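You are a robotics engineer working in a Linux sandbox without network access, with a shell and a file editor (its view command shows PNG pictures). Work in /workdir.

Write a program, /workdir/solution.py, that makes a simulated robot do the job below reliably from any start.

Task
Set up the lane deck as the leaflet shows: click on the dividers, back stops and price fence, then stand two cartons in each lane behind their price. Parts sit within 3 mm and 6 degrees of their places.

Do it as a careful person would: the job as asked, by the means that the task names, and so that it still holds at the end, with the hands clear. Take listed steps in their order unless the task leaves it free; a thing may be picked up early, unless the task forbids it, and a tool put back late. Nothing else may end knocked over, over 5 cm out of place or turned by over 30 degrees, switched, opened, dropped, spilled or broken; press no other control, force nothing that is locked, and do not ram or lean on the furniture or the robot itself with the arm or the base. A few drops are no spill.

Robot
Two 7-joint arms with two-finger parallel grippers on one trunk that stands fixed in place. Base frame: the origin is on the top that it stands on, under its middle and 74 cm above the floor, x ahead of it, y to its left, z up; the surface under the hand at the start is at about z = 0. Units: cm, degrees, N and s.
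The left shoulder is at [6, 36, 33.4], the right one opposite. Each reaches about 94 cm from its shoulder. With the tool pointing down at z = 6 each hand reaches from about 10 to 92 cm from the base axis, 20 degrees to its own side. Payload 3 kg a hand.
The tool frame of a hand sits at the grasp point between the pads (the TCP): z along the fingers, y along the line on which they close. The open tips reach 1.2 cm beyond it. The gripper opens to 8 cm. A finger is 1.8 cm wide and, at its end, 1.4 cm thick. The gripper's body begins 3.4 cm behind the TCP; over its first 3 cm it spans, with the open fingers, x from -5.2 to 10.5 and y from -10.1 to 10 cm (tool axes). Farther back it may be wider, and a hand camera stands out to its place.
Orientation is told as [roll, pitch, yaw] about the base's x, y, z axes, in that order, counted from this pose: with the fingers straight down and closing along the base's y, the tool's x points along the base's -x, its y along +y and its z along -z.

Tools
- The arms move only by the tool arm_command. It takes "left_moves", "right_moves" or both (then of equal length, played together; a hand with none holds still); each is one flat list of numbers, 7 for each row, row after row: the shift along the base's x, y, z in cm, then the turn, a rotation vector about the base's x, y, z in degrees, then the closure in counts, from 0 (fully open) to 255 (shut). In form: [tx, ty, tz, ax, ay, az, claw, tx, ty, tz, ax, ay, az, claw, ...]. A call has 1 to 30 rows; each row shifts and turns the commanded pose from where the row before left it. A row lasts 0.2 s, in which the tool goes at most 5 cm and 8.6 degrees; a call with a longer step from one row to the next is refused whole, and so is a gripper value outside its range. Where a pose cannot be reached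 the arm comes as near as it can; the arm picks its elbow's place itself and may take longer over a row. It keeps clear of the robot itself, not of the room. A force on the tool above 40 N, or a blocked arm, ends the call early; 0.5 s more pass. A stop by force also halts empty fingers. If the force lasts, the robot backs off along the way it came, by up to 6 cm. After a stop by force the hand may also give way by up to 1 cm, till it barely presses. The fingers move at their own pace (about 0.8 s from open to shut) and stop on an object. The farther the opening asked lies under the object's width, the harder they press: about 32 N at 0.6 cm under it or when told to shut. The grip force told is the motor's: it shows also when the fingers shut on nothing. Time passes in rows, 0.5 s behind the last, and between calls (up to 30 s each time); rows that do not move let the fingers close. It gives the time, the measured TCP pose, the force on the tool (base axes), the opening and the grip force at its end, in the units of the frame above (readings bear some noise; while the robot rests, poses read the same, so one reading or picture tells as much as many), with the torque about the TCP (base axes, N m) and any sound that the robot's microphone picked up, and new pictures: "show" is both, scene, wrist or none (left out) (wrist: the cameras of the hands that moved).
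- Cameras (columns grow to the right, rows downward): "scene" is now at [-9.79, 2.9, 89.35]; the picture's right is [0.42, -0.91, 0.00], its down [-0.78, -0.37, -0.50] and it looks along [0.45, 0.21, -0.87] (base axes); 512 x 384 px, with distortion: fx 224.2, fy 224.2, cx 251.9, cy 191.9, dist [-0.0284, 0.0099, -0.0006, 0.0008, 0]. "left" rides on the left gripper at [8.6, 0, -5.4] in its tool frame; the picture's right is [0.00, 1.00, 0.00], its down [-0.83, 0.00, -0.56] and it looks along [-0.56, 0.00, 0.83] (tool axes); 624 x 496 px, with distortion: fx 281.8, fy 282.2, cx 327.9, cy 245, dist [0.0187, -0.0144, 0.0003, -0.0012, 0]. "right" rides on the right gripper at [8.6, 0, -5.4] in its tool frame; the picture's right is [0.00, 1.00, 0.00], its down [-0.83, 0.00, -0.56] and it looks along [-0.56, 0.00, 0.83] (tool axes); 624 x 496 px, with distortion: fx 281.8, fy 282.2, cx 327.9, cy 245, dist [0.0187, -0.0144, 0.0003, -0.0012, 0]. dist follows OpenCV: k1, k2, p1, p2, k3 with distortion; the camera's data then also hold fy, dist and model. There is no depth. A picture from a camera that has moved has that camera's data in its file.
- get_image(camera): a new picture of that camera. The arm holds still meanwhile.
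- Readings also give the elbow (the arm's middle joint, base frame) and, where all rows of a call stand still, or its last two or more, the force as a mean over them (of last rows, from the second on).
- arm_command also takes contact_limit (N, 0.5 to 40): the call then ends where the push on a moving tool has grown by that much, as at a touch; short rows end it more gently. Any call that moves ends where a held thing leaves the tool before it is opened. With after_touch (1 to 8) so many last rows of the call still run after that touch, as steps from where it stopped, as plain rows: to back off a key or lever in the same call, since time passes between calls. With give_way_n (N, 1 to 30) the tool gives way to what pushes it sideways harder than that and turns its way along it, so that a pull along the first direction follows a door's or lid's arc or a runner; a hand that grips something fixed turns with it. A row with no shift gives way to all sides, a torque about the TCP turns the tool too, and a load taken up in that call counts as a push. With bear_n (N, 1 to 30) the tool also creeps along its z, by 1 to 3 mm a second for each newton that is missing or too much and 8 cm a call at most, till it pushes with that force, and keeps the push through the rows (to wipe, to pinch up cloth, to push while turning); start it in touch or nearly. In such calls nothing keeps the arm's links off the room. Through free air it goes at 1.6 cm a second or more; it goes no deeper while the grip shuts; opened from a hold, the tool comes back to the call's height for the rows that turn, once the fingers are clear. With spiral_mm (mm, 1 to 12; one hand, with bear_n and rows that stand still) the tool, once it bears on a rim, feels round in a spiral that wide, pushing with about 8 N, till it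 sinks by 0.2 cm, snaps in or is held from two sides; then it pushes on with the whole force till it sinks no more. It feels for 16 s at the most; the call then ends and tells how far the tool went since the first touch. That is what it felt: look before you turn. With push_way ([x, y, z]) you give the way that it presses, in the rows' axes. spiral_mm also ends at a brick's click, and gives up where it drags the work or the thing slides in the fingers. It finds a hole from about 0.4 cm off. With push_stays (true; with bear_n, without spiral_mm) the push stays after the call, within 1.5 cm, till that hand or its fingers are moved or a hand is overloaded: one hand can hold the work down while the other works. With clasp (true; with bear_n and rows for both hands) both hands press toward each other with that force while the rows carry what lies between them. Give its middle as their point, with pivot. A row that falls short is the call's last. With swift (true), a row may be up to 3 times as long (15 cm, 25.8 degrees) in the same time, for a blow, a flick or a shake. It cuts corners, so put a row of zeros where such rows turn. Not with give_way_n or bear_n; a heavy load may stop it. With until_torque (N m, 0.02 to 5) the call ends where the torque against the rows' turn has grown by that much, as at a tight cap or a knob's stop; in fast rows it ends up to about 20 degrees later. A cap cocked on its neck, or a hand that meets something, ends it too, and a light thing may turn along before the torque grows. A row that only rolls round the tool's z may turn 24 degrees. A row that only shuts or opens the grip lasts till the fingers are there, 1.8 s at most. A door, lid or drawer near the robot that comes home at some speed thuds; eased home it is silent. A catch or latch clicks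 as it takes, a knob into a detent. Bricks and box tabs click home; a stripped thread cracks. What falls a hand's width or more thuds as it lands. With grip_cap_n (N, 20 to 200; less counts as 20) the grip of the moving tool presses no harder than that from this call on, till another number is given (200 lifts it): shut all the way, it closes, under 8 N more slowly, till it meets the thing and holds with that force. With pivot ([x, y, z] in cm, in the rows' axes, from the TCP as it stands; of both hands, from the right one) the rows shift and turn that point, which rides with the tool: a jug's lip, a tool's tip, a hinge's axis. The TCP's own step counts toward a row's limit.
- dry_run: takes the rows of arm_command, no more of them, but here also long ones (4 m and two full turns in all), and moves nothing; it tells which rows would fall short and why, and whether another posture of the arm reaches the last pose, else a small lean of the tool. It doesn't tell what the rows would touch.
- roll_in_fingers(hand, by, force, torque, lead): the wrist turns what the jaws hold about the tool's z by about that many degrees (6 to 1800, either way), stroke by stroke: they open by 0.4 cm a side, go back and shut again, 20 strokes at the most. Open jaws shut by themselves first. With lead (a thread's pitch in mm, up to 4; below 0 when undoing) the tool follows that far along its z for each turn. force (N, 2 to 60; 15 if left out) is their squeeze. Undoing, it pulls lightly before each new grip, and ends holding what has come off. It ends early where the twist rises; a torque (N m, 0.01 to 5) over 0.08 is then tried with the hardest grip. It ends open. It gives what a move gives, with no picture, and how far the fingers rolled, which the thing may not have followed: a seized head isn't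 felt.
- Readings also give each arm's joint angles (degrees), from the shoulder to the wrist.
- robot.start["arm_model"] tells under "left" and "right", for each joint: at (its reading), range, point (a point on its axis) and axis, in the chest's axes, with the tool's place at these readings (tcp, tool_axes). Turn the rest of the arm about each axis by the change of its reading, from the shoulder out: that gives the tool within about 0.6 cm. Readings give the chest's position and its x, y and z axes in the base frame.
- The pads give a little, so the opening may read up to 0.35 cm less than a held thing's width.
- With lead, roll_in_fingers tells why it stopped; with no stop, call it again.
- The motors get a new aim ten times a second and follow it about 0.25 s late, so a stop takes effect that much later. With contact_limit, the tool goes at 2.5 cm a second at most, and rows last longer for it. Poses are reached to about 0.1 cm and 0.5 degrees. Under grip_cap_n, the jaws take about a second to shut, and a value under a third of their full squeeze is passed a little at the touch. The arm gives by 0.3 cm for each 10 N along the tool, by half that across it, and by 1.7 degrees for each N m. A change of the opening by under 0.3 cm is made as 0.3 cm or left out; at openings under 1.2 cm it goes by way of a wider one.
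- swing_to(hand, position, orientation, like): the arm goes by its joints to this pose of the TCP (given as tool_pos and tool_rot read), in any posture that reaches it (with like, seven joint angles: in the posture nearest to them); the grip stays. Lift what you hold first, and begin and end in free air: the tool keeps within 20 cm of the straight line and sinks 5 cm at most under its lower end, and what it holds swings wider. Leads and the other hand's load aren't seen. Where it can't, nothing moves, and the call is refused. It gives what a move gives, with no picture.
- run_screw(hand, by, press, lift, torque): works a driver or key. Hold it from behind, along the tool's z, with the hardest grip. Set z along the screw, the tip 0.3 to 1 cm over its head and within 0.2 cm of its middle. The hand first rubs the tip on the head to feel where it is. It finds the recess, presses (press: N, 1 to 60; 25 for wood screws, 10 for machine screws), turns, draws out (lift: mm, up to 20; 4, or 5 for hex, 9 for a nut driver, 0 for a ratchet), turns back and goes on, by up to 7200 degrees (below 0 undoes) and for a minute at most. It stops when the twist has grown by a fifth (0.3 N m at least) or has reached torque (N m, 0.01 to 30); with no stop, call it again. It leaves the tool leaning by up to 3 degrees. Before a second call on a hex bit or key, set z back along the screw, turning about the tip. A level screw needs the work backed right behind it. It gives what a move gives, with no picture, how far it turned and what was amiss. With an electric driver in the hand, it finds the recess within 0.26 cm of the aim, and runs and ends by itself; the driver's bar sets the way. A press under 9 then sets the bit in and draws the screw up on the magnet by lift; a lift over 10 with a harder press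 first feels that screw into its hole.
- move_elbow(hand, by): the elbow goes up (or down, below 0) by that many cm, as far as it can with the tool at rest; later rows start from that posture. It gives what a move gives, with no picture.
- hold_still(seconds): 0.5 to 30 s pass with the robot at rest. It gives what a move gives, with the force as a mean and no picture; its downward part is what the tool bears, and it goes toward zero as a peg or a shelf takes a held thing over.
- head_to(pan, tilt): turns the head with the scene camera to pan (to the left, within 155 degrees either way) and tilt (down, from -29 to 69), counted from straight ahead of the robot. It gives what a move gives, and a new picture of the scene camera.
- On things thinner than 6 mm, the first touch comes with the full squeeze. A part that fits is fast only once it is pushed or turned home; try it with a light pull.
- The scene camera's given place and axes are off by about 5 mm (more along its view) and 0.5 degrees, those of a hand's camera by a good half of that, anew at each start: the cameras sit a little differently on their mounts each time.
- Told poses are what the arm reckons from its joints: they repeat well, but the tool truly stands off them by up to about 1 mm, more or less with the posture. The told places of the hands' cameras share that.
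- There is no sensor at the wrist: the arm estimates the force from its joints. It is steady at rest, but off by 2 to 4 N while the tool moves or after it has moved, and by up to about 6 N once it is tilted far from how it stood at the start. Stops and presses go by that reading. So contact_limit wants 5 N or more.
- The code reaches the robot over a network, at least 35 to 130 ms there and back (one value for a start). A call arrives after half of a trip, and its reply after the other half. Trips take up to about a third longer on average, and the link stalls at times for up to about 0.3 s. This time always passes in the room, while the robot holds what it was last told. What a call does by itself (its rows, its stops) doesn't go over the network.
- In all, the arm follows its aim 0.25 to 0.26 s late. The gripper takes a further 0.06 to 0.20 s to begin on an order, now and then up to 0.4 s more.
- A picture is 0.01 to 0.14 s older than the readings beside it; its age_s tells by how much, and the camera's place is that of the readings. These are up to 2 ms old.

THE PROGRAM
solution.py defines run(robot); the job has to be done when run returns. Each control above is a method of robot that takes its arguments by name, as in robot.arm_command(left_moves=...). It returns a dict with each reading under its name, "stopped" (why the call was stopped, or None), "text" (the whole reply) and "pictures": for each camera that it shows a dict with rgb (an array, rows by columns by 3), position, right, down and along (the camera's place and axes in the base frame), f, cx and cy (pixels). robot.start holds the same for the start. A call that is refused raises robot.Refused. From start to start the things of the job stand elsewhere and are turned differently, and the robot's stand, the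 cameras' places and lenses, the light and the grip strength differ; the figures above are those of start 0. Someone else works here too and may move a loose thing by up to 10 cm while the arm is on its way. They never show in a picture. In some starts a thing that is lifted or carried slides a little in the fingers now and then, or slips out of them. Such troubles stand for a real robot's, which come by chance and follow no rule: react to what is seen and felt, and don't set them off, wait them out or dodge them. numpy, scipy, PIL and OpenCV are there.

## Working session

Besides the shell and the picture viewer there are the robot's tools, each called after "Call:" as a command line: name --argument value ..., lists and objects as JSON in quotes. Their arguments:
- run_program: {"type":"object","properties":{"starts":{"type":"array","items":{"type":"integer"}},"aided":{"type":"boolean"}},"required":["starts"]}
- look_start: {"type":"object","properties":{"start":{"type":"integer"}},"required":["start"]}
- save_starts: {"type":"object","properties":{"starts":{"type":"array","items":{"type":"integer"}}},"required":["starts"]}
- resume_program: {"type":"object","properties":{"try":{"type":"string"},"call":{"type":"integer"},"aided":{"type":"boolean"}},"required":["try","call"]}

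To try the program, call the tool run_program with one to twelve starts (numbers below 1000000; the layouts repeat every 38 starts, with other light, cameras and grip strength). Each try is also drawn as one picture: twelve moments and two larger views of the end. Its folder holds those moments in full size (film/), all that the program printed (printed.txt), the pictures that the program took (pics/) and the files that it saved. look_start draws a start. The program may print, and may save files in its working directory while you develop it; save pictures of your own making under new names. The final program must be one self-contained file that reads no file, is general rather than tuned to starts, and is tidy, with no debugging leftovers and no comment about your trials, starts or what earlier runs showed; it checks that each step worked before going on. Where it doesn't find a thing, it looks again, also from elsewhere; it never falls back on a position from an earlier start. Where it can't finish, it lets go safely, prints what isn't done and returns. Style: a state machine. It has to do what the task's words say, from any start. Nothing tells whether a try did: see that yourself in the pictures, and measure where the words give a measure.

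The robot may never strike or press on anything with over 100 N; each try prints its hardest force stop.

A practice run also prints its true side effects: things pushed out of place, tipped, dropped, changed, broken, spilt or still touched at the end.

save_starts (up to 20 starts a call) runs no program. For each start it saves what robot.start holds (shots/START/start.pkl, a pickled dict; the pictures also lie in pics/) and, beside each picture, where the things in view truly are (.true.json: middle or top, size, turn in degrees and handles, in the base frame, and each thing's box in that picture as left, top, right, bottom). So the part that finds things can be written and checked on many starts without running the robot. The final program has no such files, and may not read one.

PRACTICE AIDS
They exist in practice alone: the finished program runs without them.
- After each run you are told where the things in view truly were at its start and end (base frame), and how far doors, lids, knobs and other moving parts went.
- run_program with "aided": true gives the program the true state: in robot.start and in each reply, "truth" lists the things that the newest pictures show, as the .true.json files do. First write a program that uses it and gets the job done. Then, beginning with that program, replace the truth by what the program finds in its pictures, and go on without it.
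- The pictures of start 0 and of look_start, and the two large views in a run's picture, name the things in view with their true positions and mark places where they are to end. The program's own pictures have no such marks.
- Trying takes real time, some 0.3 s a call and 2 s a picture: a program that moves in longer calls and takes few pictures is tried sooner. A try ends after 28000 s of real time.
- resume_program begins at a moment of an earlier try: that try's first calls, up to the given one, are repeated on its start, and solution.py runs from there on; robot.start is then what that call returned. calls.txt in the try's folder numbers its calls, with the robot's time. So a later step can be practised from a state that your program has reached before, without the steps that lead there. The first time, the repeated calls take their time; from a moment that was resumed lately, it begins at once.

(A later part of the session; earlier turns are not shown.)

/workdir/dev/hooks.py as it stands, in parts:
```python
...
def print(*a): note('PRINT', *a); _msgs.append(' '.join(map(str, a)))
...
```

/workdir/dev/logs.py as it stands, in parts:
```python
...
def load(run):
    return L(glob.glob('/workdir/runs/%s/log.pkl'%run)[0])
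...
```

```bash
cd /workdir && cat src/f_job.py; cat dev/hooks.py dev/logs.py dev/mock.py dev/data.py; cat tmp/p1.py
```

```text
# ---------------------------------------------------------------------------------------- the job

IN_HAND = np.array([0.6, 0.03, 0.6, 0.3, 8.0, 0.3])
FINE = ((0.15, 1), (0.1, 1), (0.1, 1))
WHOLE_TABLE = (-26, -52), (36, 48)


class Job:
    """The state machine: each state is a method that returns the next state, or None at the end."""

    def __init__(self, robot):
        self.robot, self.readings = robot, dict(robot.start)
        self.arms = [Arm(robot, name, self.readings) for name in ('left', 'right')]
        self.room = self.move = None
        self.steps, self.views = [], []
        self.inspected = 0
        self.setbacks = 0

    def run(self):
        state = self.clear_view
        while state and self.setbacks < 40:
            state = state()
        self.finish()

    # ---- helpers

    def other(self, arm):
        return self.arms[arm is self.arms[0]]

    def open_places(self, step):
        return [place for place in step if not any(thing.place is place for thing in self.room.things)]

    def travel(self, arm, goal, opening=FULL_OPENING):
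        """Takes the empty hand to the goal, with the other arm out of the way."""
        if goal is not arm.rest:
            self.park(self.other(arm))
        body = hand_boxes(max(opening, arm.opening))
        start = arm.tool
        path = next(filter(None, (self.room.route(arm, start, goal, body, self.room.obstacles(), margin, arm.joints)
                                  for margin in (2.9, 1.0))), None)
        if path is None or not arm.can_follow(path):
            return False
        arm.set_opening(opening)
        return arm.follow(path)

    def park(self, arm):
        if apart(arm.tool, arm.rest)[0] > 5 and self.travel(arm, arm.rest):
            arm.straighten()

    def look(self, arm, x, y, distance, pitch=20, yaw=0):
        """A view of a spot given in the deck's frame, or None."""
        for tool in self.room.sights(arm, moved(self.room.deck, (x, y, 1)), distance, pitch, yaw):
            if self.travel(arm, tool):
                return arm.picture()
        return None

    def nearer_arm(self, x, y):
        spot = moved(self.room.deck, (x, y, 0))
        return min(self.arms, key=lambda arm: np.linalg.norm(spot - arm.chain.shoulder) - 25 * (apart(arm.tool, arm.rest)[0] > 5))

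    def update(self, views, low, high):
        """Brings the things up to date with the views, and looks between low and high for those missing."""
        room = self.room
        for thing in list(room.things):
            near, others = best_views(thing, views), room.others(thing)
            if agreement(thing, near, others)[1] < 0.7:
                continue
            if thing.place and thing.kind not in CARTONS and agreement(thing, near, others)[0] > 0.35:
                continue
            seen = refine(thing, near, others)
            score = agreement(seen, near, others)[0]
            if score < 0.45:
                print(f'a {thing.kind.name} is no longer where it was')
                room.things.remove(thing)
            elif thing.place and seen.is_at(thing.place.frame, 0.35, 5):
                continue
            else:
                thing.frame, thing.place = seen.frame, None
        if self.missing():
            volume = Volume(views, room.deck, low, high, room.others())
            for kind, count in self.missing().items():
                for thing in search(kind, volume, views, room.others(), count):
                    room.things.append(refine(thing, best_views(thing, views), room.others()))

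    def missing(self):
        counts = {kind: kind.count - sum(thing.kind is kind for thing in self.room.things) for kind in KINDS}
        return {kind: count for kind, count in counts.items() if count}

    def setback(self, text, state):
        print(text)
        self.setbacks += 1
        return state

    # ---- states: finding things

    def clear_view(self):
        for arm in self.arms:
            high = raised(arm.tool, max(0, 40 - arm.tool[2, 3]))
            arm.follow(line(arm.tool, high) + arm.chain.sweep(high, arm.rest, arm.joints, arm.chain.solve([arm.rest])[0][0]))
            arm.straighten()
        return self.locate_deck

    def locate_deck(self):
        pan, tilt = self.robot.start['head pan, tilt']
        for turn, dip in ((0, 0), (15, -8), (-15, -8), (35, 0), (-35, 0)):
            deck = find_deck(View(self.robot.head_to(pan=pan + turn, tilt=tilt + dip)['pictures']['scene']))
            if deck is not None:
                self.room = Room(self.arms, deck)
                return self.calibrate_cameras
        return self.setback('the deck was not found', None)

    def calibrate_cameras(self):
        """Looks at the studs from several sides with each hand, and on the way at that hand's side of the table."""
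        studs, self.views = [], []
        for arm in self.arms[::-1]:
            arm.mount, arm.table = np.eye(4), None
            close = [self.look(arm, -1, y, distance + 3 * self.setbacks, pitch, yaw)
                     for y, distance, pitch, yaw in ((0, 34, 25, 0), (6, 27, 15, -60), (-6, 27, 15, 60), (0, 25, 5, 0))]
            studs.insert(0, list(filter(None, close)))
            self.views.insert(0, studs[0] + self.survey(arm))
        result = calibrate(studs, self.room.deck)
        if result is None:
            return self.setback('the studs were not made out', self.locate_deck if self.setbacks < 2 else None)
        self.room.deck, mounts = result
        self.steps = leaflet_steps(self.room.deck)
        for arm, mount, views in zip(self.arms, mounts, self.views):
            for view in views:
                view.frame = view.told @ mount
            arm.mount, arm.table = mount, table_colour(views, self.room.deck)
            for view in views:
                classify(view, arm.table)
        self.views = sum(self.views, [])
        return self.take_stock

    def survey(self, arm):
        spots = [(10, 0, 10), (14, 18, 10), (14, 40, 15), (-5, 46, 30), (-8, 30, 35), (-5, 16, 30)]
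        return list(filter(None, [self.look(arm, x, y * arm.side, 38, pitch) for x, y, pitch in spots]))

    def take_stock(self):
        room = self.room
        leaflet = find_leaflet(self.views, room.deck)
        room.fixtures.append(Thing(LEAFLET, leaflet) if leaflet is not None else Thing(LEAFLET, room.deck @ shift(20)))
        self.update(self.views, *WHOLE_TABLE)
        room.clutter = find_clutter(self.views, room.deck, room.others())
        return self.search_table if self.missing() else self.choose

    def search_near(self):
        """Looks round the spot at which a part was lost."""
        x, y, _ = moved(inverse(self.room.deck), self.lost_at)
        arm = self.nearer_arm(x, y)
        views = list(filter(None, [self.look(arm, min(x + ahead, 22), y + aside, 30, pitch)
                                   for ahead, aside, pitch in ((0, 0, 30), (-2, 10, 15), (-2, -10, 15))]))
        self.update(views, np.maximum((x - 20, y - 20), WHOLE_TABLE[0]), np.minimum((x + 20, y + 20), WHOLE_TABLE[1]))
        return self.search_table if self.missing() else self.choose

    def search_table(self):
        self.update([view for arm in self.arms for view in self.survey(arm)], *WHOLE_TABLE)
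        for kind, count in self.missing().items():
            self.setback(f'{count} {kind.name} not found', None)
        return self.choose

    def lose(self, text, thing):
        self.lost_at = thing.middle
        self.room.things.remove(thing)
        return self.setback(f'{thing.kind.name}: {text}', self.search_near)

    def inspect(self):
        """Looks at the deck to see that all that was put there sits at its place."""
        arm = self.nearer_arm(0, 0)
        views = list(filter(None, [self.look(arm, -2, y, 30, pitch) for y, pitch in ((9, 25), (0, 5), (-9, 25))]))
        self.update(views, (-25, -32), (22, 32))
        self.inspected = sum(len(step) - len(self.open_places(step)) for step in self.steps)
        return self.search_table if self.missing() else self.choose

    # ---- states: moving a part

    def choose(self):
        done = 0
        for step in self.steps:
            places = self.open_places(step)
            if len(places) == len(step) and done != self.inspected:
                return self.inspect
            if places:
                self.move = self.plan(places)
                return self.take if self.move else self.setback(f'no way to set the {places[0].name}', None)
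            done += len(step)
        return self.inspect if done != self.inspected else None

    def plan(self, places):
        """A move to one of the places or, failing that, to a spot from which one can be reached."""
        room = self.room
        for place in places:
            loose = [thing for thing in room.things if thing.kind is place.kind and not thing.place]
            moves = [move for thing in loose for move in room.moves(self.arms, thing, place.kind.twins(place.frame), place)]
            for move in moves:
                move.cost += np.linalg.norm(move.thing.middle - place.frame[:3, 3]) / 15 + (apart(move.arm.tool, move.arm.rest)[0] < 5)
            move = next(filter(self.feasible, sorted(moves, key=lambda move: move.cost)[:12]), None)
            if move:
                return move
            for thing in loose:
                spots, costs = room.spots(thing)
                for move in room.moves(self.arms, thing, spots, None, costs)[:200:8]:
                    start, thing.frame = thing.frame, move.goal
                    onward = room.moves(self.arms, thing, place.kind.twins(place.frame), place)
                    thing.frame = start
                    if onward and not thing.is_at(move.goal, 3, 20) and self.feasible(move):
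                        return move
        return None

    def feasible(self, move):
        arm, room = move.arm, self.room
        self.park(self.other(arm))
        grasp = move.thing.frame @ move.hold
        over = raised(grasp, APPROACH)
        come = room.route(arm, arm.tool, over, move.grip.hand_before, room.obstacles(), 1.0, arm.joints)
        carry = come and room.route(arm, grasp, room.hover(move), move.body, room.obstacles(move.thing), 1.0)
        return bool(carry) and arm.can_follow(come + [grasp] * 3 + carry + [move.goal @ move.hold] * 3)

    def take(self):
        """Looks at the part from just above it, and grips it."""
        move, room = self.move, self.room
        arm, thing, others = move.arm, move.thing, room.others(move.thing)
        views = []
        if thing.kind is FENCE:
            views = list(filter(None, [self.look(arm, *moved(inverse(room.deck), thing.middle)[:2], 26, 15)]))
        if not self.travel(arm, raised(thing.frame @ move.hold, APPROACH), move.grip.before):
            return self.lose('the hand did not get there', thing)
        views.append(arm.picture())
        seen = refine(thing, views, others)
        if agreement(seen, views[-1:], others)[0] < 0.5 or not seen.is_at(thing.frame, 0.8, 8):
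            return self.lose('it is not where it was seen', thing)
        thing.frame = seen.frame
        grasp = thing.frame @ move.hold
        if not (arm.go(raised(grasp, 3), 1.0) and arm.go(grasp, 0.5, contact_limit=8)):
            arm.go(raised(grasp, APPROACH))
            return self.lose('the fingers met something', thing)
        arm.move_fingers(0)
        if abs(arm.opening - move.grip.width + 0.05) > 0.2 + 0.03 * move.grip.width:
            self.let_go(move)
            return self.lose('the grip missed it', thing)
        move.hold = inverse(thing.frame) @ arm.tool
        move.reference = refine(thing, [arm.picture()], others, IN_HAND, arm.tool, FINE).frame
        move.bias = inverse(move.reference) @ thing.frame
        return self.carry

    def holds(self, move):
        return abs(move.arm.opening - move.grip.width + 0.05) < 0.2 + 0.03 * move.grip.width

    def let_go(self, move):
        move.arm.move_fingers(move.grip.after)
        move.arm.go(raised(move.arm.aim, APPROACH), 1.5)

    def dropped(self):
        move = self.move
        move.thing.frame = move.arm.tool @ inverse(move.hold)
        self.let_go(move)
        return self.lose('it slipped from the fingers', move.thing)

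    def carry(self):
        move, room = self.move, self.room
        arm = move.arm
        path = room.route(arm, arm.tool, room.hover(move), move.body, room.obstacles(move.thing), 1.0, arm.joints)
        if path is None:
            move.thing.frame = arm.tool @ inverse(move.hold)
            self.let_go(move)
            return self.lose('no way to carry it', move.thing)
        arrived = arm.follow(path)
        if not self.holds(move) or not arrived:
            return self.dropped
        return self.aim

    def aim(self):
        """Sees how the part sits in the fingers, and where the studs are from here."""
        move, room = self.move, self.room
        arm, others = move.arm, room.others(move.thing)
        view = arm.picture()
        seen = refine(Thing(move.thing.kind, arm.tool @ inverse(move.hold) @ inverse(move.bias)), [view], others, IN_HAND, arm.tool, FINE)
        move.hold = inverse(seen.frame @ move.bias) @ arm.tool
        move.target = deck_offset(view, room.deck, others + [seen]) @ move.goal @ move.hold
        return self.click if move.place and move.thing.kind not in CARTONS else self.stand

    def click(self):
        move = self.move
        arm = move.arm
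        arm.go(raised(move.target, STUD_HEIGHT + 0.3), 0.5, contact_limit=8)
        heard = arm.press(move.target)
        if heard and arm.tool[2, 3] - move.target[2, 3] < 0.2:
            return self.release
        arm.go(self.room.hover(move), 0.5)
        move.tries += 1
        if not self.holds(move):
            return self.dropped
        return self.setback(f'the {move.place.name} did not click', self.aim if move.tries < 3 else None)

    def stand(self):
        move = self.move
        arm = move.arm
        over = raised(move.target, arm.tool[2, 3] - move.target[2, 3])
        if arm.go(over, 0.5) and arm.go(raised(move.target, 1.2), 0.5, contact_limit=7):
            arm.go(raised(move.target, -0.03), 0.3, contact_limit=7)
        if arm.tool[2, 3] - move.target[2, 3] < 0.3:
            return self.release
        arm.go(over, 1.0)
        move.tries += 1
        return self.setback(f'the {move.thing.kind.name} met something', self.aim if move.tries < 3 else None)

    def release(self):
        move = self.move
        move.thing.frame, move.thing.place = move.goal, move.place
        self.let_go(move)
        return self.choose

    def finish(self):
        if self.room:
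            for arm in self.arms:
                self.park(arm)
        left = [place.name for step in self.steps for place in self.open_places(step)]
        print('not done: ' + ', '.join(left) if left else 'the lane deck is set up' if self.steps else 'nothing is done')


def run(robot):
    Job(robot).run()


# ======== development hooks (never part of the final file)
import pickle as _pk, builtins as _b, time as _t, traceback as _tb
np.set_printoptions(suppress=True, linewidth=250, precision=2)
_notes = open('notes.txt', 'w'); _msgs = []; _pics = []
def note(*a): _b.print(*a, file=_notes, flush=True)
def print(*a): note('PRINT', *a); _msgs.append(' '.join(map(str, a)))
class _Spy:
    def __init__(s, r): s._r = r; s.start = r.start; s.Refused = r.Refused; s.n = 0; s.job = None
    def __getattr__(s, name):
        f = getattr(s._r, name)
        def call(**kw):
            s.n += 1
            try: r = f(**kw)
            except s.Refused as e: note('  #%d %s REFUSED %s' % (s.n, name, e)); raise
            if name == 'dry_run':
                if 'every row is in reach' not in r['text']: note('  #%d dry_run %s' % (s.n, r['text'][:400].replace('\n', ' ')))
            elif name in ('get_image', 'head_to'):
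                h = kw.get('camera', 'scene'); j = s.job; a = j.arms[h == 'right']; p = dict(r['pictures'][h])
                p['rgb'] = cv2.imencode('.png', p['rgb'])[1]
                _pics.append(dict(n=s.n, name=s.state if h != 'scene' else 'scene', arm=h, pic=p, tool=a.tool, opening=a.opening, truth=r.get('truth'), mount=a.mount, table=a.table,
                                  deck=j.room and j.room.deck, things=j.room and [(t.kind.name, t.frame.copy(), t.place and t.place.name) for t in j.room.others()],
                                  move=j.move and (j.room.things.index(j.move.thing) if j.move.thing in j.room.things else -1, j.move.hold, j.move.goal, j.move.arm.name)))
                note('  #%d picture %d %s' % (s.n, len(_pics) - 1, h))
            else:
                h = kw.get('hand') or ('left' if 'left_moves' in kw else 'right')
                note('  #%d %s %s rows=%d t=%.1f' % (s.n, name[:5], h, len(kw.get(h + '_moves', [])) // 7, r['time']), r[h + '_tool_pos'], r[h + '_tool_rot'], 'F', r[h + '_ft_force'], 'w', r[h + '_gripper_width'],
                     'q', np.round(r[h + '_joint angles']).astype(int).tolist(), *(['HEARD', r['heard']] if r.get('heard') else []), *(['STOPPED', r['stopped']] if r['stopped'] else []))
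                if 'spiral_mm' in kw or 'out of reach' in r['text']: note('    TEXT', ' | '.join(l for l in r['text'].split('\n') if not l.startswith(('left_', 'right_', 'chest', 'head', 'time'))))
            m = s.job.move
            if m and r.get('truth') and s.state in ('carry', 'aim', 'click', 'stand', 'release', 'take') and name != 'dry_run':
                tool = m.arm.tool
                fr = m.thing.frame if s.state in ('take', 'release') else tool @ inverse(m.hold); mid = moved(fr, m.thing.kind.shape.middle)
                c = [o for o in r['truth'] if m.thing.kind.name in o['name']]
                if c and name == 'get_image':
                    o = min(c, key=lambda o: np.linalg.norm(o['centre'] - mid)); d = (o['centre'] - mid) @ tool[:3, :3]
                    note('    TRUTH', s.state, m.thing.kind.name, 'off(tool)', d, 'tilt', o['tilt'], 'yaw', o['yaw'], 'mine %.1f' % wrap(np.degrees(np.arctan2(fr[1, 0], fr[0, 0])) - 90), 'FAR' if np.linalg.norm(d) > .3 or o['tilt'] > 1 else '')
            return r
        return call
def _wrap(name):
    f = getattr(Job, name)
    def g(self):
        self.robot.state = name; t = _t.process_time(); m = self.move; before = m and m.hold
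        note('STATE', name); out = f(self); m = self.move
        if name == 'choose' and out == self.take: note('  PLAN', m.arm.name, m.thing.kind.name, m.thing.middle, '->', m.place and m.place.name, m.goal[:3, 3], 'grip', m.grip.tool[:3, 3], m.grip.width, 'z', m.grip.tool[:3, 2], 'cost %.1f' % m.cost, 'cpu %.1f' % (_t.process_time() - t))
        if name == 'aim' and hasattr(m, 'target'): note('  AIM', m.thing.kind.name, 'slide', step_between(inverse(before), inverse(m.hold)), 'deck', step_between(m.goal @ m.hold, m.target))
        return out
    setattr(Job, name, g)
for _n in ('clear_view locate_deck calibrate_cameras take_stock search_near search_table inspect choose take dropped carry aim click stand release hand_over put_aside').split():
    if hasattr(Job, _n): _wrap(_n)
_agreement = agreement
def agreement(thing, views, others):
    r = _agreement(thing, views, others); import sys
    who = sys._getframe(1).f_code.co_name
    if who in ('take', 'aim', 'update', 'see_in_hand'): note('   agree', who, thing.kind.name, thing.middle, '%.2f %.2f' % r, 'at place' if thing.place else '')
    return r
def run(robot):
    spy = _Spy(robot); job = Job(spy); spy.job = job; spy.state = ''
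    try: job.run()
    except Exception: note(_tb.format_exc()); _msgs.append('CRASH ' + _tb.format_exc()[-120:])
    finally:
        _pk.dump(_pics, open('log.pkl', 'wb'))
        _b.print(' | '.join(_msgs)[-400:], 'cpu %.0f' % _t.process_time())
from dev.common import *
load_src(globals(),['a_geometry','b_deck','c_shapes','c_sight','d_arm'])
KK={k.name:k for k in [*KINDS,LEAFLET,ARM_FOOT,HEAD_POLE]}
TN={'lane divider':DIVIDER,'back stop':STOP,'price fence':FENCE,**{k.name:k for k in CARTONS}}
PAL=np.array([(255,0,0),(160,0,255),(0,200,200),(255,140,0),(255,255,255),(0,90,0),(255,255,0),(70,70,110)],np.float32)
def load(run):
    return L(glob.glob('/workdir/runs/%s/log.pkl'%run)[0])
def view_of(e,mount=None,table=None):
    p=dict(e['pic']); p['rgb']=cv2.imdecode(p['rgb'],1)
    v=View(p,e['mount'] if mount is None else mount,e['tool']@hand_boxes(e['opening'])[:7] if e['name']!='scene' else ())
    t=e['table'] if table is None else table
    if t is not None: classify(v,t)
    return v
def things_of(e): return [Thing(KK[n],f) for n,f,_ in e['things']]
def truth(e):
    t=e.get('truth') or []
    return t.get('things',[]) if isinstance(t,dict) else t
def draw(v,things,s=1,others=()):
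    im=np.uint8(cv2.resize(v.rgb,None,fx=s,fy=s,interpolation=cv2.INTER_CUBIC).clip(0,255)).copy()
    for t in things:
        p,n,o=visible_edges(t,v,[x for x in list(things)+list(others) if x is not t])
        for u,k in zip((v.project(p)+.5)*s-.5,o): cv2.circle(im,tuple(np.int32(np.round(u*16))),8,(0,255,0) if k else (255,0,255),-1,cv2.LINE_AA,4)
    return im
def cls(v): return v.classes@PAL
from dev.common import *
load_src(globals(),['a_geometry','b_deck','c_shapes','c_sight','d_arm','e_plan','f_job'])
KK={k.name:k for k in [*KINDS,LEAFLET,ARM_FOOT,HEAD_POLE]}
class Mock:
    class Refused(Exception): pass
    def __init__(s,start=0):
        s.start=L('/workdir/shots/%d/start.pkl'%start); s.rows=0
    def put(s,arm,tool,seed=None):
        q=arm.chain.solve([tool],seed)[0][0]; n=arm.name
        return {n+'_tool_pos':tool[:3,3].tolist(),n+'_tool_rot':Rotation.from_matrix((tool@TOOL_DOWN)[:3,:3]).as_euler('xyz',degrees=True).tolist(),n+'_joint angles':q.tolist(),'stopped':None,'text':''}
    def arm_command(s,**kw):
        arm=s.job.arms['right_moves' in kw]; rows=np.reshape(kw[arm.name+'_moves'],(-1,7)); t=arm.aim
        for r in rows: t=pose(t[:3,3]+r[:3],(spin(*r[3:6])@t)[:3,:3])
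        s.rows+=len(rows)
        return {**s.put(arm,t),arm.name+'_gripper_width':8*(1-rows[-1,6]/255)}
    def dry_run(s,**kw): return {'text':'every row is in reach'}
    def swing_to(s,**kw): return {}
def job_of(deck,things,start=0):
    r=Mock(start); j=Job(r); r.job=j; j.room=Room(j.arms,deck); j.steps=leaflet_steps(deck); P={p.name:p for s in j.steps for p in s}
    for n,f,pl in things:
        t=Thing(KK[n],f); t.place=P.get(pl)
        if t.kind in KINDS: j.room.things.append(t)
        elif t.kind is LEAFLET: j.room.fixtures.append(t)
    j.room.clutter=[deck@box(-30,39,-130,-52,0,20)]
    for a in j.arms: j.readings.update(r.put(a,a.rest)); a.aim=a.tool
    return j
from dev.common import *
load_src(globals(),['a_geometry','b_deck','c_shapes','c_sight','d_arm'])
SH={'lane divider':DIVIDER_SHAPE,'back stop':STOP_SHAPE,'price fence':FENCE_SHAPE,**{n+' carton':s for (n,_,_),s in zip(LANES,CARTON_SHAPES)}}
def truth_of(log):
    out={}
    for e in log:
        t=e.get('truth') or []
        if isinstance(t,dict): t=t.get('things',[])
        for o in t: out[(o['name'],tuple(o.get('centre',o.get('top',()))))]=o
    return list(out.values())
def tpose(o): return shift(o['centre'][0],o['centre'][1],0)@spin(z=o['yaw']+90)
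def views_of(log,cal):
    return [View(e['pic'],cal[1][e['arm']=='right'],e['tool']@hand_boxes(e['opening'])[:7]) for e in log if e['name']!='scene']
KN=dict(zip(SH,[DIVIDER,STOP,FENCE,*CARTONS]))
def fixtures(V,deck): return [Thing(LEAFLET,find_leaflet(V,deck)),Thing(ARM_FOOT,shift(6,36)),Thing(ARM_FOOT,shift(6,-36)),Thing(HEAD_POLE,shift())]
def classified(log,cal):
    V=views_of(log,cal); arms=[e['arm'] for e in log if e['name']!='scene']
    for a in ('left','right'):
        own=[v for v,b in zip(V,arms) if a==b]; t=table_colour(own,cal[0])
        for v in own: classify(v,t)
    return V
PAL=np.array([(255,0,0),(160,0,255),(0,200,200),(255,140,0),(255,255,255),(0,90,0),(255,255,0),(70,70,110)],np.float32)
def draw(v,things,s=1,crop=None):
    im=np.uint8(cv2.resize(v.rgb,None,fx=s,fy=s,interpolation=cv2.INTER_CUBIC).clip(0,255)).copy()
    for t in things:
        p,n,o=visible_edges(t,v,[x for x in things if x is not t])
        for u,k in zip((v.project(p)+.5)*s-.5,o): cv2.circle(im,tuple(np.int32(np.round(u*16))),8,(0,255,0) if k else (255,0,255),-1,cv2.LINE_AA,4)
    return im
def err(t,o):
    d=[step_between(tpose(o),f) for f in t.kind.twins(t.frame)]; return min(d,key=lambda x:np.linalg.norm(x[3:]))
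from dev.mock import *
e=L('runs/014_start3/log.pkl')[-1]; j=job_of(e['deck'],e['things']); room=j.room
f=[t for t in room.things if t.kind is FENCE][0]; print(f.frame, inverse(e['deck'])@room.fixtures[-1].frame)
pl=j.steps[2][0]; obs=room.obstacles(f)
for a in j.arms:
    G=GRIPS[FENCE]
    print(a.name,room.reach_costs(a,[f.frame@g.tool for g in G],[g.hand_before for g in G],obs).round(1))
    print('   ',room.reach_costs(a,[pl.frame@g.tool for g in G],[g.hand_after for g in G],obs).round(1))
M=room.moves(j.arms,f,[pl.frame],pl); print(len(M),[j.feasible(m) for m in M[:5]])
```

View /workdir/start0/pics/000_scene.png

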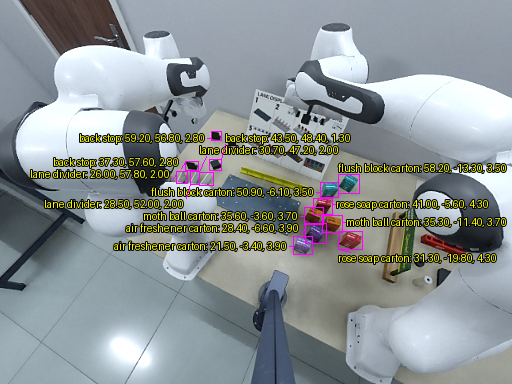

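```bash
cd /workdir && cat dev/common.py; cat tmp/p2.py; ls shots/0 shots/0/pics; python3 - <<'E'
import json,glob
j=json.load(open(glob.glob('/workdir/shots/0/pics/*scene.true.json')[0]))
print(j if not isinstance(j,(list,dict)) else (list(j.keys()) if isinstance(j,dict) else len(j)))
t=j['things'] if isinstance(j,dict) else j
for o in t[:16]: print({k:v for k,v in o.items() if k!='box'})
E
```

```text
import pickle,glob,time,sys,os
def load_src(g,parts):
    for f in parts: exec(compile(open('/workdir/src/%s.py'%f).read(),f,'exec'),g)
    g['np'].set_printoptions(suppress=True,linewidth=200,precision=2)
def L(f): return pickle.load(open(f,'rb'))
def mont(ims,cols,scale=1,out='/workdir/tmp/m.png'):
    import cv2,numpy as np
    ims=[cv2.resize(np.uint8(np.clip(i,0,255)),None,fx=scale,fy=scale,interpolation=cv2.INTER_AREA if scale<1 else cv2.INTER_CUBIC) for i in ims]
    ims=[i if i.ndim==3 else np.dstack([i]*3) for i in ims]
    h=max(i.shape[0] for i in ims);w=max(i.shape[1] for i in ims)
    ims=[cv2.copyMakeBorder(i,0,h-i.shape[0],0,w-i.shape[1],0) for i in ims]
    while len(ims)%cols: ims.append(np.zeros_like(ims[0]))
    cv2.imwrite(out,np.vstack([np.hstack(ims[i:i+cols]) for i in range(0,len(ims),cols)])[:,:,::-1])
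from dev.data import *
import json
out=[]
for s in range(38):
    T={}
    for f in glob.glob('shots/%d/pics/*.true.json'%s):
        d=json.load(open(f)); d=d['things'] if isinstance(d,dict) else d
        for o in d: T[o['name'],tuple(o.get('centre',o.get('top',())))]=o
    out.append('%d:%s%s'%(s,[(o['centre'][:2],o['yaw']) for (n,_),o in T.items() if n=='price fence'],[(n,o['tilt']) for (n,_),o in T.items() if o.get('tilt',0)>5] or ''))
print(' '.join(out)); print({n for n,_ in T})
for f in sorted(glob.glob('runs/009_start*/log.pkl')):
    log,deck,cal=L(f); V=classified(log,cal); F=fixtures(V,cal[0]); vol=Volume(V,cal[0],(0,-22),(30,22),F); t=search(FENCE,vol,V,F,1)[0]
    a=inverse(cal[0])@t.frame; b=inverse(cal[0])@F[0].frame
    print(f,cal[0][:2,3],'fence',a[:2,3],np.degrees(np.arctan2(a[1,0],a[0,0])).round(),'leaflet',b[:2,3],np.degrees(np.arctan2(b[1,0],b[0,0])).round())
shots/0:
pics
start.pkl

shots/0/pics:
000_left.json
000_left.png
000_left.true.json
000_right.json
000_right.png
000_right.true.json
000_scene.json
000_scene.png
000_scene.true.json
['time_s', 'things']
{'name': 'rose soap carton', 'centre': [41.0, -5.6, 4.3], 'size': [5.5, 2.8, 8.5], 'yaw': -78.0, 'tilt': 0, 'foot_top_z': [0.0, 8.5]}
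{'name': 'rose soap carton', 'centre': [31.3, -19.8, 4.3], 'size': [5.5, 2.8, 8.5], 'yaw': -89.0, 'tilt': 0, 'foot_top_z': [0.0, 8.5]}
{'name': 'air freshener carton', 'centre': [28.4, -6.6, 3.9], 'size': [5.5, 3.2, 7.8], 'yaw': -98.0, 'tilt': 0, 'foot_top_z': [0.0, 7.8]}
{'name': 'air freshener carton', 'centre': [21.5, -3.4, 3.9], 'size': [5.5, 3.2, 7.8], 'yaw': -84.0, 'tilt': 0, 'foot_top_z': [0.0, 7.8]}
{'name': 'flush block carton', 'centre': [50.9, -6.1, 3.5], 'size': [5.5, 3.6, 7.0], 'yaw': -66.0, 'tilt': 0, 'foot_top_z': [0.0, 7.0]}
{'name': 'flush block carton', 'centre': [58.2, -13.3, 3.5], 'size': [5.5, 3.6, 7.0], 'yaw': -104.0, 'tilt': 0, 'foot_top_z': [0.0, 7.0]}
{'name': 'moth ball carton', 'centre': [35.6, -3.6, 3.7], 'size': [5.5, 3.0, 7.4], 'yaw': -92.0, 'tilt': 0, 'foot_top_z': [0.0, 7.4]}
{'name': 'moth ball carton', 'centre': [35.3, -11.4, 3.7], 'size': [5.5, 3.0, 7.4], 'yaw': -81.0, 'tilt': 0, 'foot_top_z': [0.0, 7.4]}
{'name': 'lane divider', 'centre': [21.9, 63.4, 2.0], 'size': [1.6, 12.4, 4.0], 'yaw': -77.0, 'tilt': 0, 'foot_top_z': [0.0, 4.0]}
{'name': 'lane divider', 'centre': [26.0, 57.8, 2.0], 'size': [1.6, 12.4, 4.0], 'yaw': -81.0, 'tilt': 0, 'foot_top_z': [0.0, 4.0]}
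{'name': 'lane divider', 'centre': [28.5, 52.0, 2.0], 'size': [1.6, 12.4, 4.0], 'yaw': -83.0, 'tilt': 0, 'foot_top_z': [0.0, 4.0]}
{'name': 'lane divider', 'centre': [30.7, 47.2, 2.0], 'size': [1.6, 12.4, 4.0], 'yaw': -93.0, 'tilt': 0, 'foot_top_z': [0.0, 4.0]}
{'name': 'lane divider', 'centre': [25.3, 42.6, 2.0], 'size': [1.6, 12.4, 4.0], 'yaw': -85.0, 'tilt': 0, 'foot_top_z': [0.0, 4.0]}
{'name': 'back stop', 'centre': [37.3, 57.6, 2.8], 'size': [4.2, 2.6, 5.6], 'yaw': -73.0, 'tilt': 0, 'foot_top_z': [0.0, 5.6]}
{'name': 'back stop', 'centre': [43.5, 48.4, 1.3], 'size': [4.2, 2.6, 5.6], 'yaw': 141.0, 'tilt': 90, 'foot_top_z': [0.0, 2.6]}
{'name': 'back stop', 'centre': [59.2, 56.8, 2.8], 'size': [4.2, 2.6, 5.6], 'yaw': -73.0, 'tilt': 0, 'foot_top_z': [0.0, 5.6]}
```

```bash
cd /workdir && grep -n -A14 "STATE click" runs/014_start3/notes.txt | cut -c1-190 | head -48; ls runs/014_start3 runs/014_start3/film | head -30
```

```text
69:STATE click
70-  #78 arm_c left rows=2 t=101.3 [33.7, -19.35, 6.38] [0.0, 14.4, 179.8] F [0.1, -0.8, 0.6] w 0.23 q [22, 47, 46, 110, -68, 48, -70]
71-  #79 arm_c left rows=4 t=102.7 [33.72, -19.37, 5.65] [0.0, 14.3, 179.8] F [-0.6, 0.7, 0.8] w 0.23 q [23, 48, 46, 110, -69, 48, -70]
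72-  #80 arm_c left rows=5 t=104.2 [33.73, -19.42, 5.51] [0.1, 14.4, 179.8] F [-0.9, 2.7, 12.6] w 0.23 q [23, 48, 45, 110, -69, 48, -70]
73-  #81 arm_c left rows=1 t=105.0 [33.66, -19.39, 5.42] [0.1, 14.8, 179.8] F [-3.5, 6.2, 16.4] w 0.23 q [23, 48, 45, 110, -70, 47, -69] HEARD snap
74-  #82 arm_c left rows=1 t=105.8 [33.66, -19.37, 5.42] [0.0, 14.8, 179.8] F [-2.5, -1.3, -0.4] w 0.23 q [23, 48, 45, 110, -70, 47, -69]
75-STATE release
76-  #83 arm_c left rows=1 t=106.8 [33.74, -19.33, 5.39] [-0.1, 14.3, 179.8] F [-0.3, -2.5, 0.3] w 1.4 q [23, 48, 45, 110, -69, 47, -70]
77-  #84 arm_c left rows=4 t=108.4 [33.76, -19.33, 10.42] [0.0, 14.2, 179.8] F [0.0, -0.8, -0.5] w 1.4 q [20, 43, 49, 112, -64, 50, -73]
78-STATE choose
79-  #86 arm_c left rows=30 t=116.4 [23.56, 69.6, 33.72] [-0.2, 1.6, 40.6] F [1.0, -0.6, -1.7] w 8.0 q [-71, -30, 8, 146, 4, 64, -25]
80-  #87 arm_c left rows=4 t=117.8 [11.99, 73.95, 39.33] [-0.5, -0.1, 70.0] F [0.8, -0.2, 0.9] w 8.0 q [-84, -31, 3, 140, 2, 71, -13]
81-  PLAN right divider [24.14 17.07  2.  ] -> divider 4 [ 33.32 -11.74   1.4 ] grip [0.  0.  3.1] 0.3 z [ 0.  0. -1.] cost 3.1 cpu 1.4
82-STATE take
83-  #90 arm_c right rows=30 t=125.0 [22.71, 6.68, 11.66] [-0.3, -0.1, -5.1] F [0.0, 0.3, 0.1] w 1.99 q [12, 16, 53, 144, -27, 29, 93]
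--
99:STATE click
100-  #99 arm_c right rows=2 t=135.3 [33.27, -11.73, 5.5] [-0.1, 0.1, 0.5] F [-0.4, -1.0, -2.2] w 0.23 q [-7, 15, 38, 158, -44, 14, 73]
101-  #100 arm_c right rows=4 t=136.8 [33.31, -11.71, 4.84] [-0.1, 0.1, 0.5] F [0.4, -0.7, -3.3] w 0.23 q [-4, 17, 35, 157, -47, 13, 76]
102-  #101 arm_c right rows=5 t=138.4 [33.3, -11.7, 4.59] [0.0, 0.0, 0.6] F [-1.9, -4.7, 18.3] w 0.23 q [-3, 17, 34, 157, -49, 13, 77] HEARD snap
103-  #102 arm_c right rows=1 t=139.2 [33.3, -11.71, 4.59] [-0.1, 0.0, 0.5] F [1.2, -0.9, -2.4] w 0.23 q [-3, 17, 34, 157, -49, 13, 77]
104-STATE release
105-  #103 arm_c right rows=1 t=140.2 [33.31, -11.7, 4.58] [-0.1, 0.0, 0.5] F [1.0, 0.0, -2.5] w 1.44 q [-3, 17, 34, 157, -49, 13, 77]
106-  #104 arm_c right rows=4 t=141.6 [33.33, -11.74, 9.51] [0.0, 0.0, 0.6] F [-1.1, -1.1, -1.3] w 1.44 q [-26, 4, 64, 162, -12, 17, 50]
107-STATE choose
108-  PLAN right divider [28.33 25.95  2.  ] -> divider 3 [33.31 -4.04  1.4 ] grip [0.  0.  3.1] 0.3 z [ 0.  0. -1.] cost 2.0 cpu 0.9
109-STATE take
110-  #107 arm_c right rows=16 t=146.8 [28.28, 26.03, 8.16] [-0.1, -0.1, -1.9] F [1.4, 0.1, 0.9] w 2.07 q [34, 48, 41, 99, -41, 48, 96]
111-  #108 picture 27 right
112-    TRUTH take divider off(tool) [-0.07  0.05  0.  ] tilt 0 yaw -92.0 mine 88.0 
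113-   agree take divider [28.38 26.01  2.  ] 0.96 1.00 
--
125:STATE click
126-  #115 arm_c right rows=2 t=155.2 [33.4, -3.93, 5.36] [-0.3, -0.8, 0.2] F [0.2, -1.2, 0.0] w 0.23 q [0, 23, 41, 148, -49, 21, 85]
127-  #116 arm_c right rows=4 t=156.6 [33.33, -4.03, 4.74] [-0.3, -0.8, 0.2] F [0.7, -1.5, 0.9] w 0.23 q [1, 24, 39, 147, -51, 20, 86]
128-  #117 arm_c right rows=5 t=158.2 [33.33, -4.02, 4.4] [-0.1, -0.5, 0.2] F [-1.5, -2.7, 15.6] w 0.23 q [2, 25, 38, 147, -51, 20, 87] HEARD snap
129-  #118 arm_c right rows=1 t=159.0 [33.33, -4.02, 4.4] [-0.1, -0.6, 0.2] F [1.0, 0.5, 2.4] w 0.23 q [2, 25, 38, 147, -51, 20, 87]
130-STATE release
131-  #119 arm_c right rows=1 t=160.0 [33.28, -4.11, 4.43] [-0.2, -0.7, 0.2] F [-0.7, -1.7, 0.9] w 1.44 q [2, 24, 38, 147, -51, 20, 87]
132-  #120 arm_c right rows=4 t=161.4 [33.22, -4.07, 9.43] [-0.1, -0.8, 0.3] F [0.1, -1.9, -2.1] w 1.44 q [-10, 15, 54, 151, -34, 23, 74]
133-STATE choose
134-  PLAN right divider [30.57 31.5   2.  ] -> divider 2 [33.31  3.66  1.4 ] grip [0.  0.  3.1] 0.3 z [ 0.  0. -1.] cost 1.9 cpu 0.6
135-STATE take
136-  #123 arm_c right rows=12 t=165.4 [30.65, 31.59, 8.1] [-0.1, -0.1, -4.1] F [0.0, -1.8, -0.9] w 2.07 q [41, 57, 39, 82, -39, 56, 94]
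137-  #124 picture 30 right
138-    TRUTH take divider off(tool) [-0.12  0.11  0.  ] tilt 0 yaw -94.0 mine 85.9 
139-   agree take divider [30.63 31.55  2.  ] 0.97 1.00 
--
runs/014_start3:
calls.txt
film
film.png
log.pkl
notes.txt
pics
printed.txt
solution.py

runs/014_start3/film:
00_0s.png
01_15s.png
02_34s.png
03_62s.png
04_87s.png
05_106s.png
06_134s.png
07_158s.png
08_187s.png
09_239s.png
10_284s.png
11_318s.png
```

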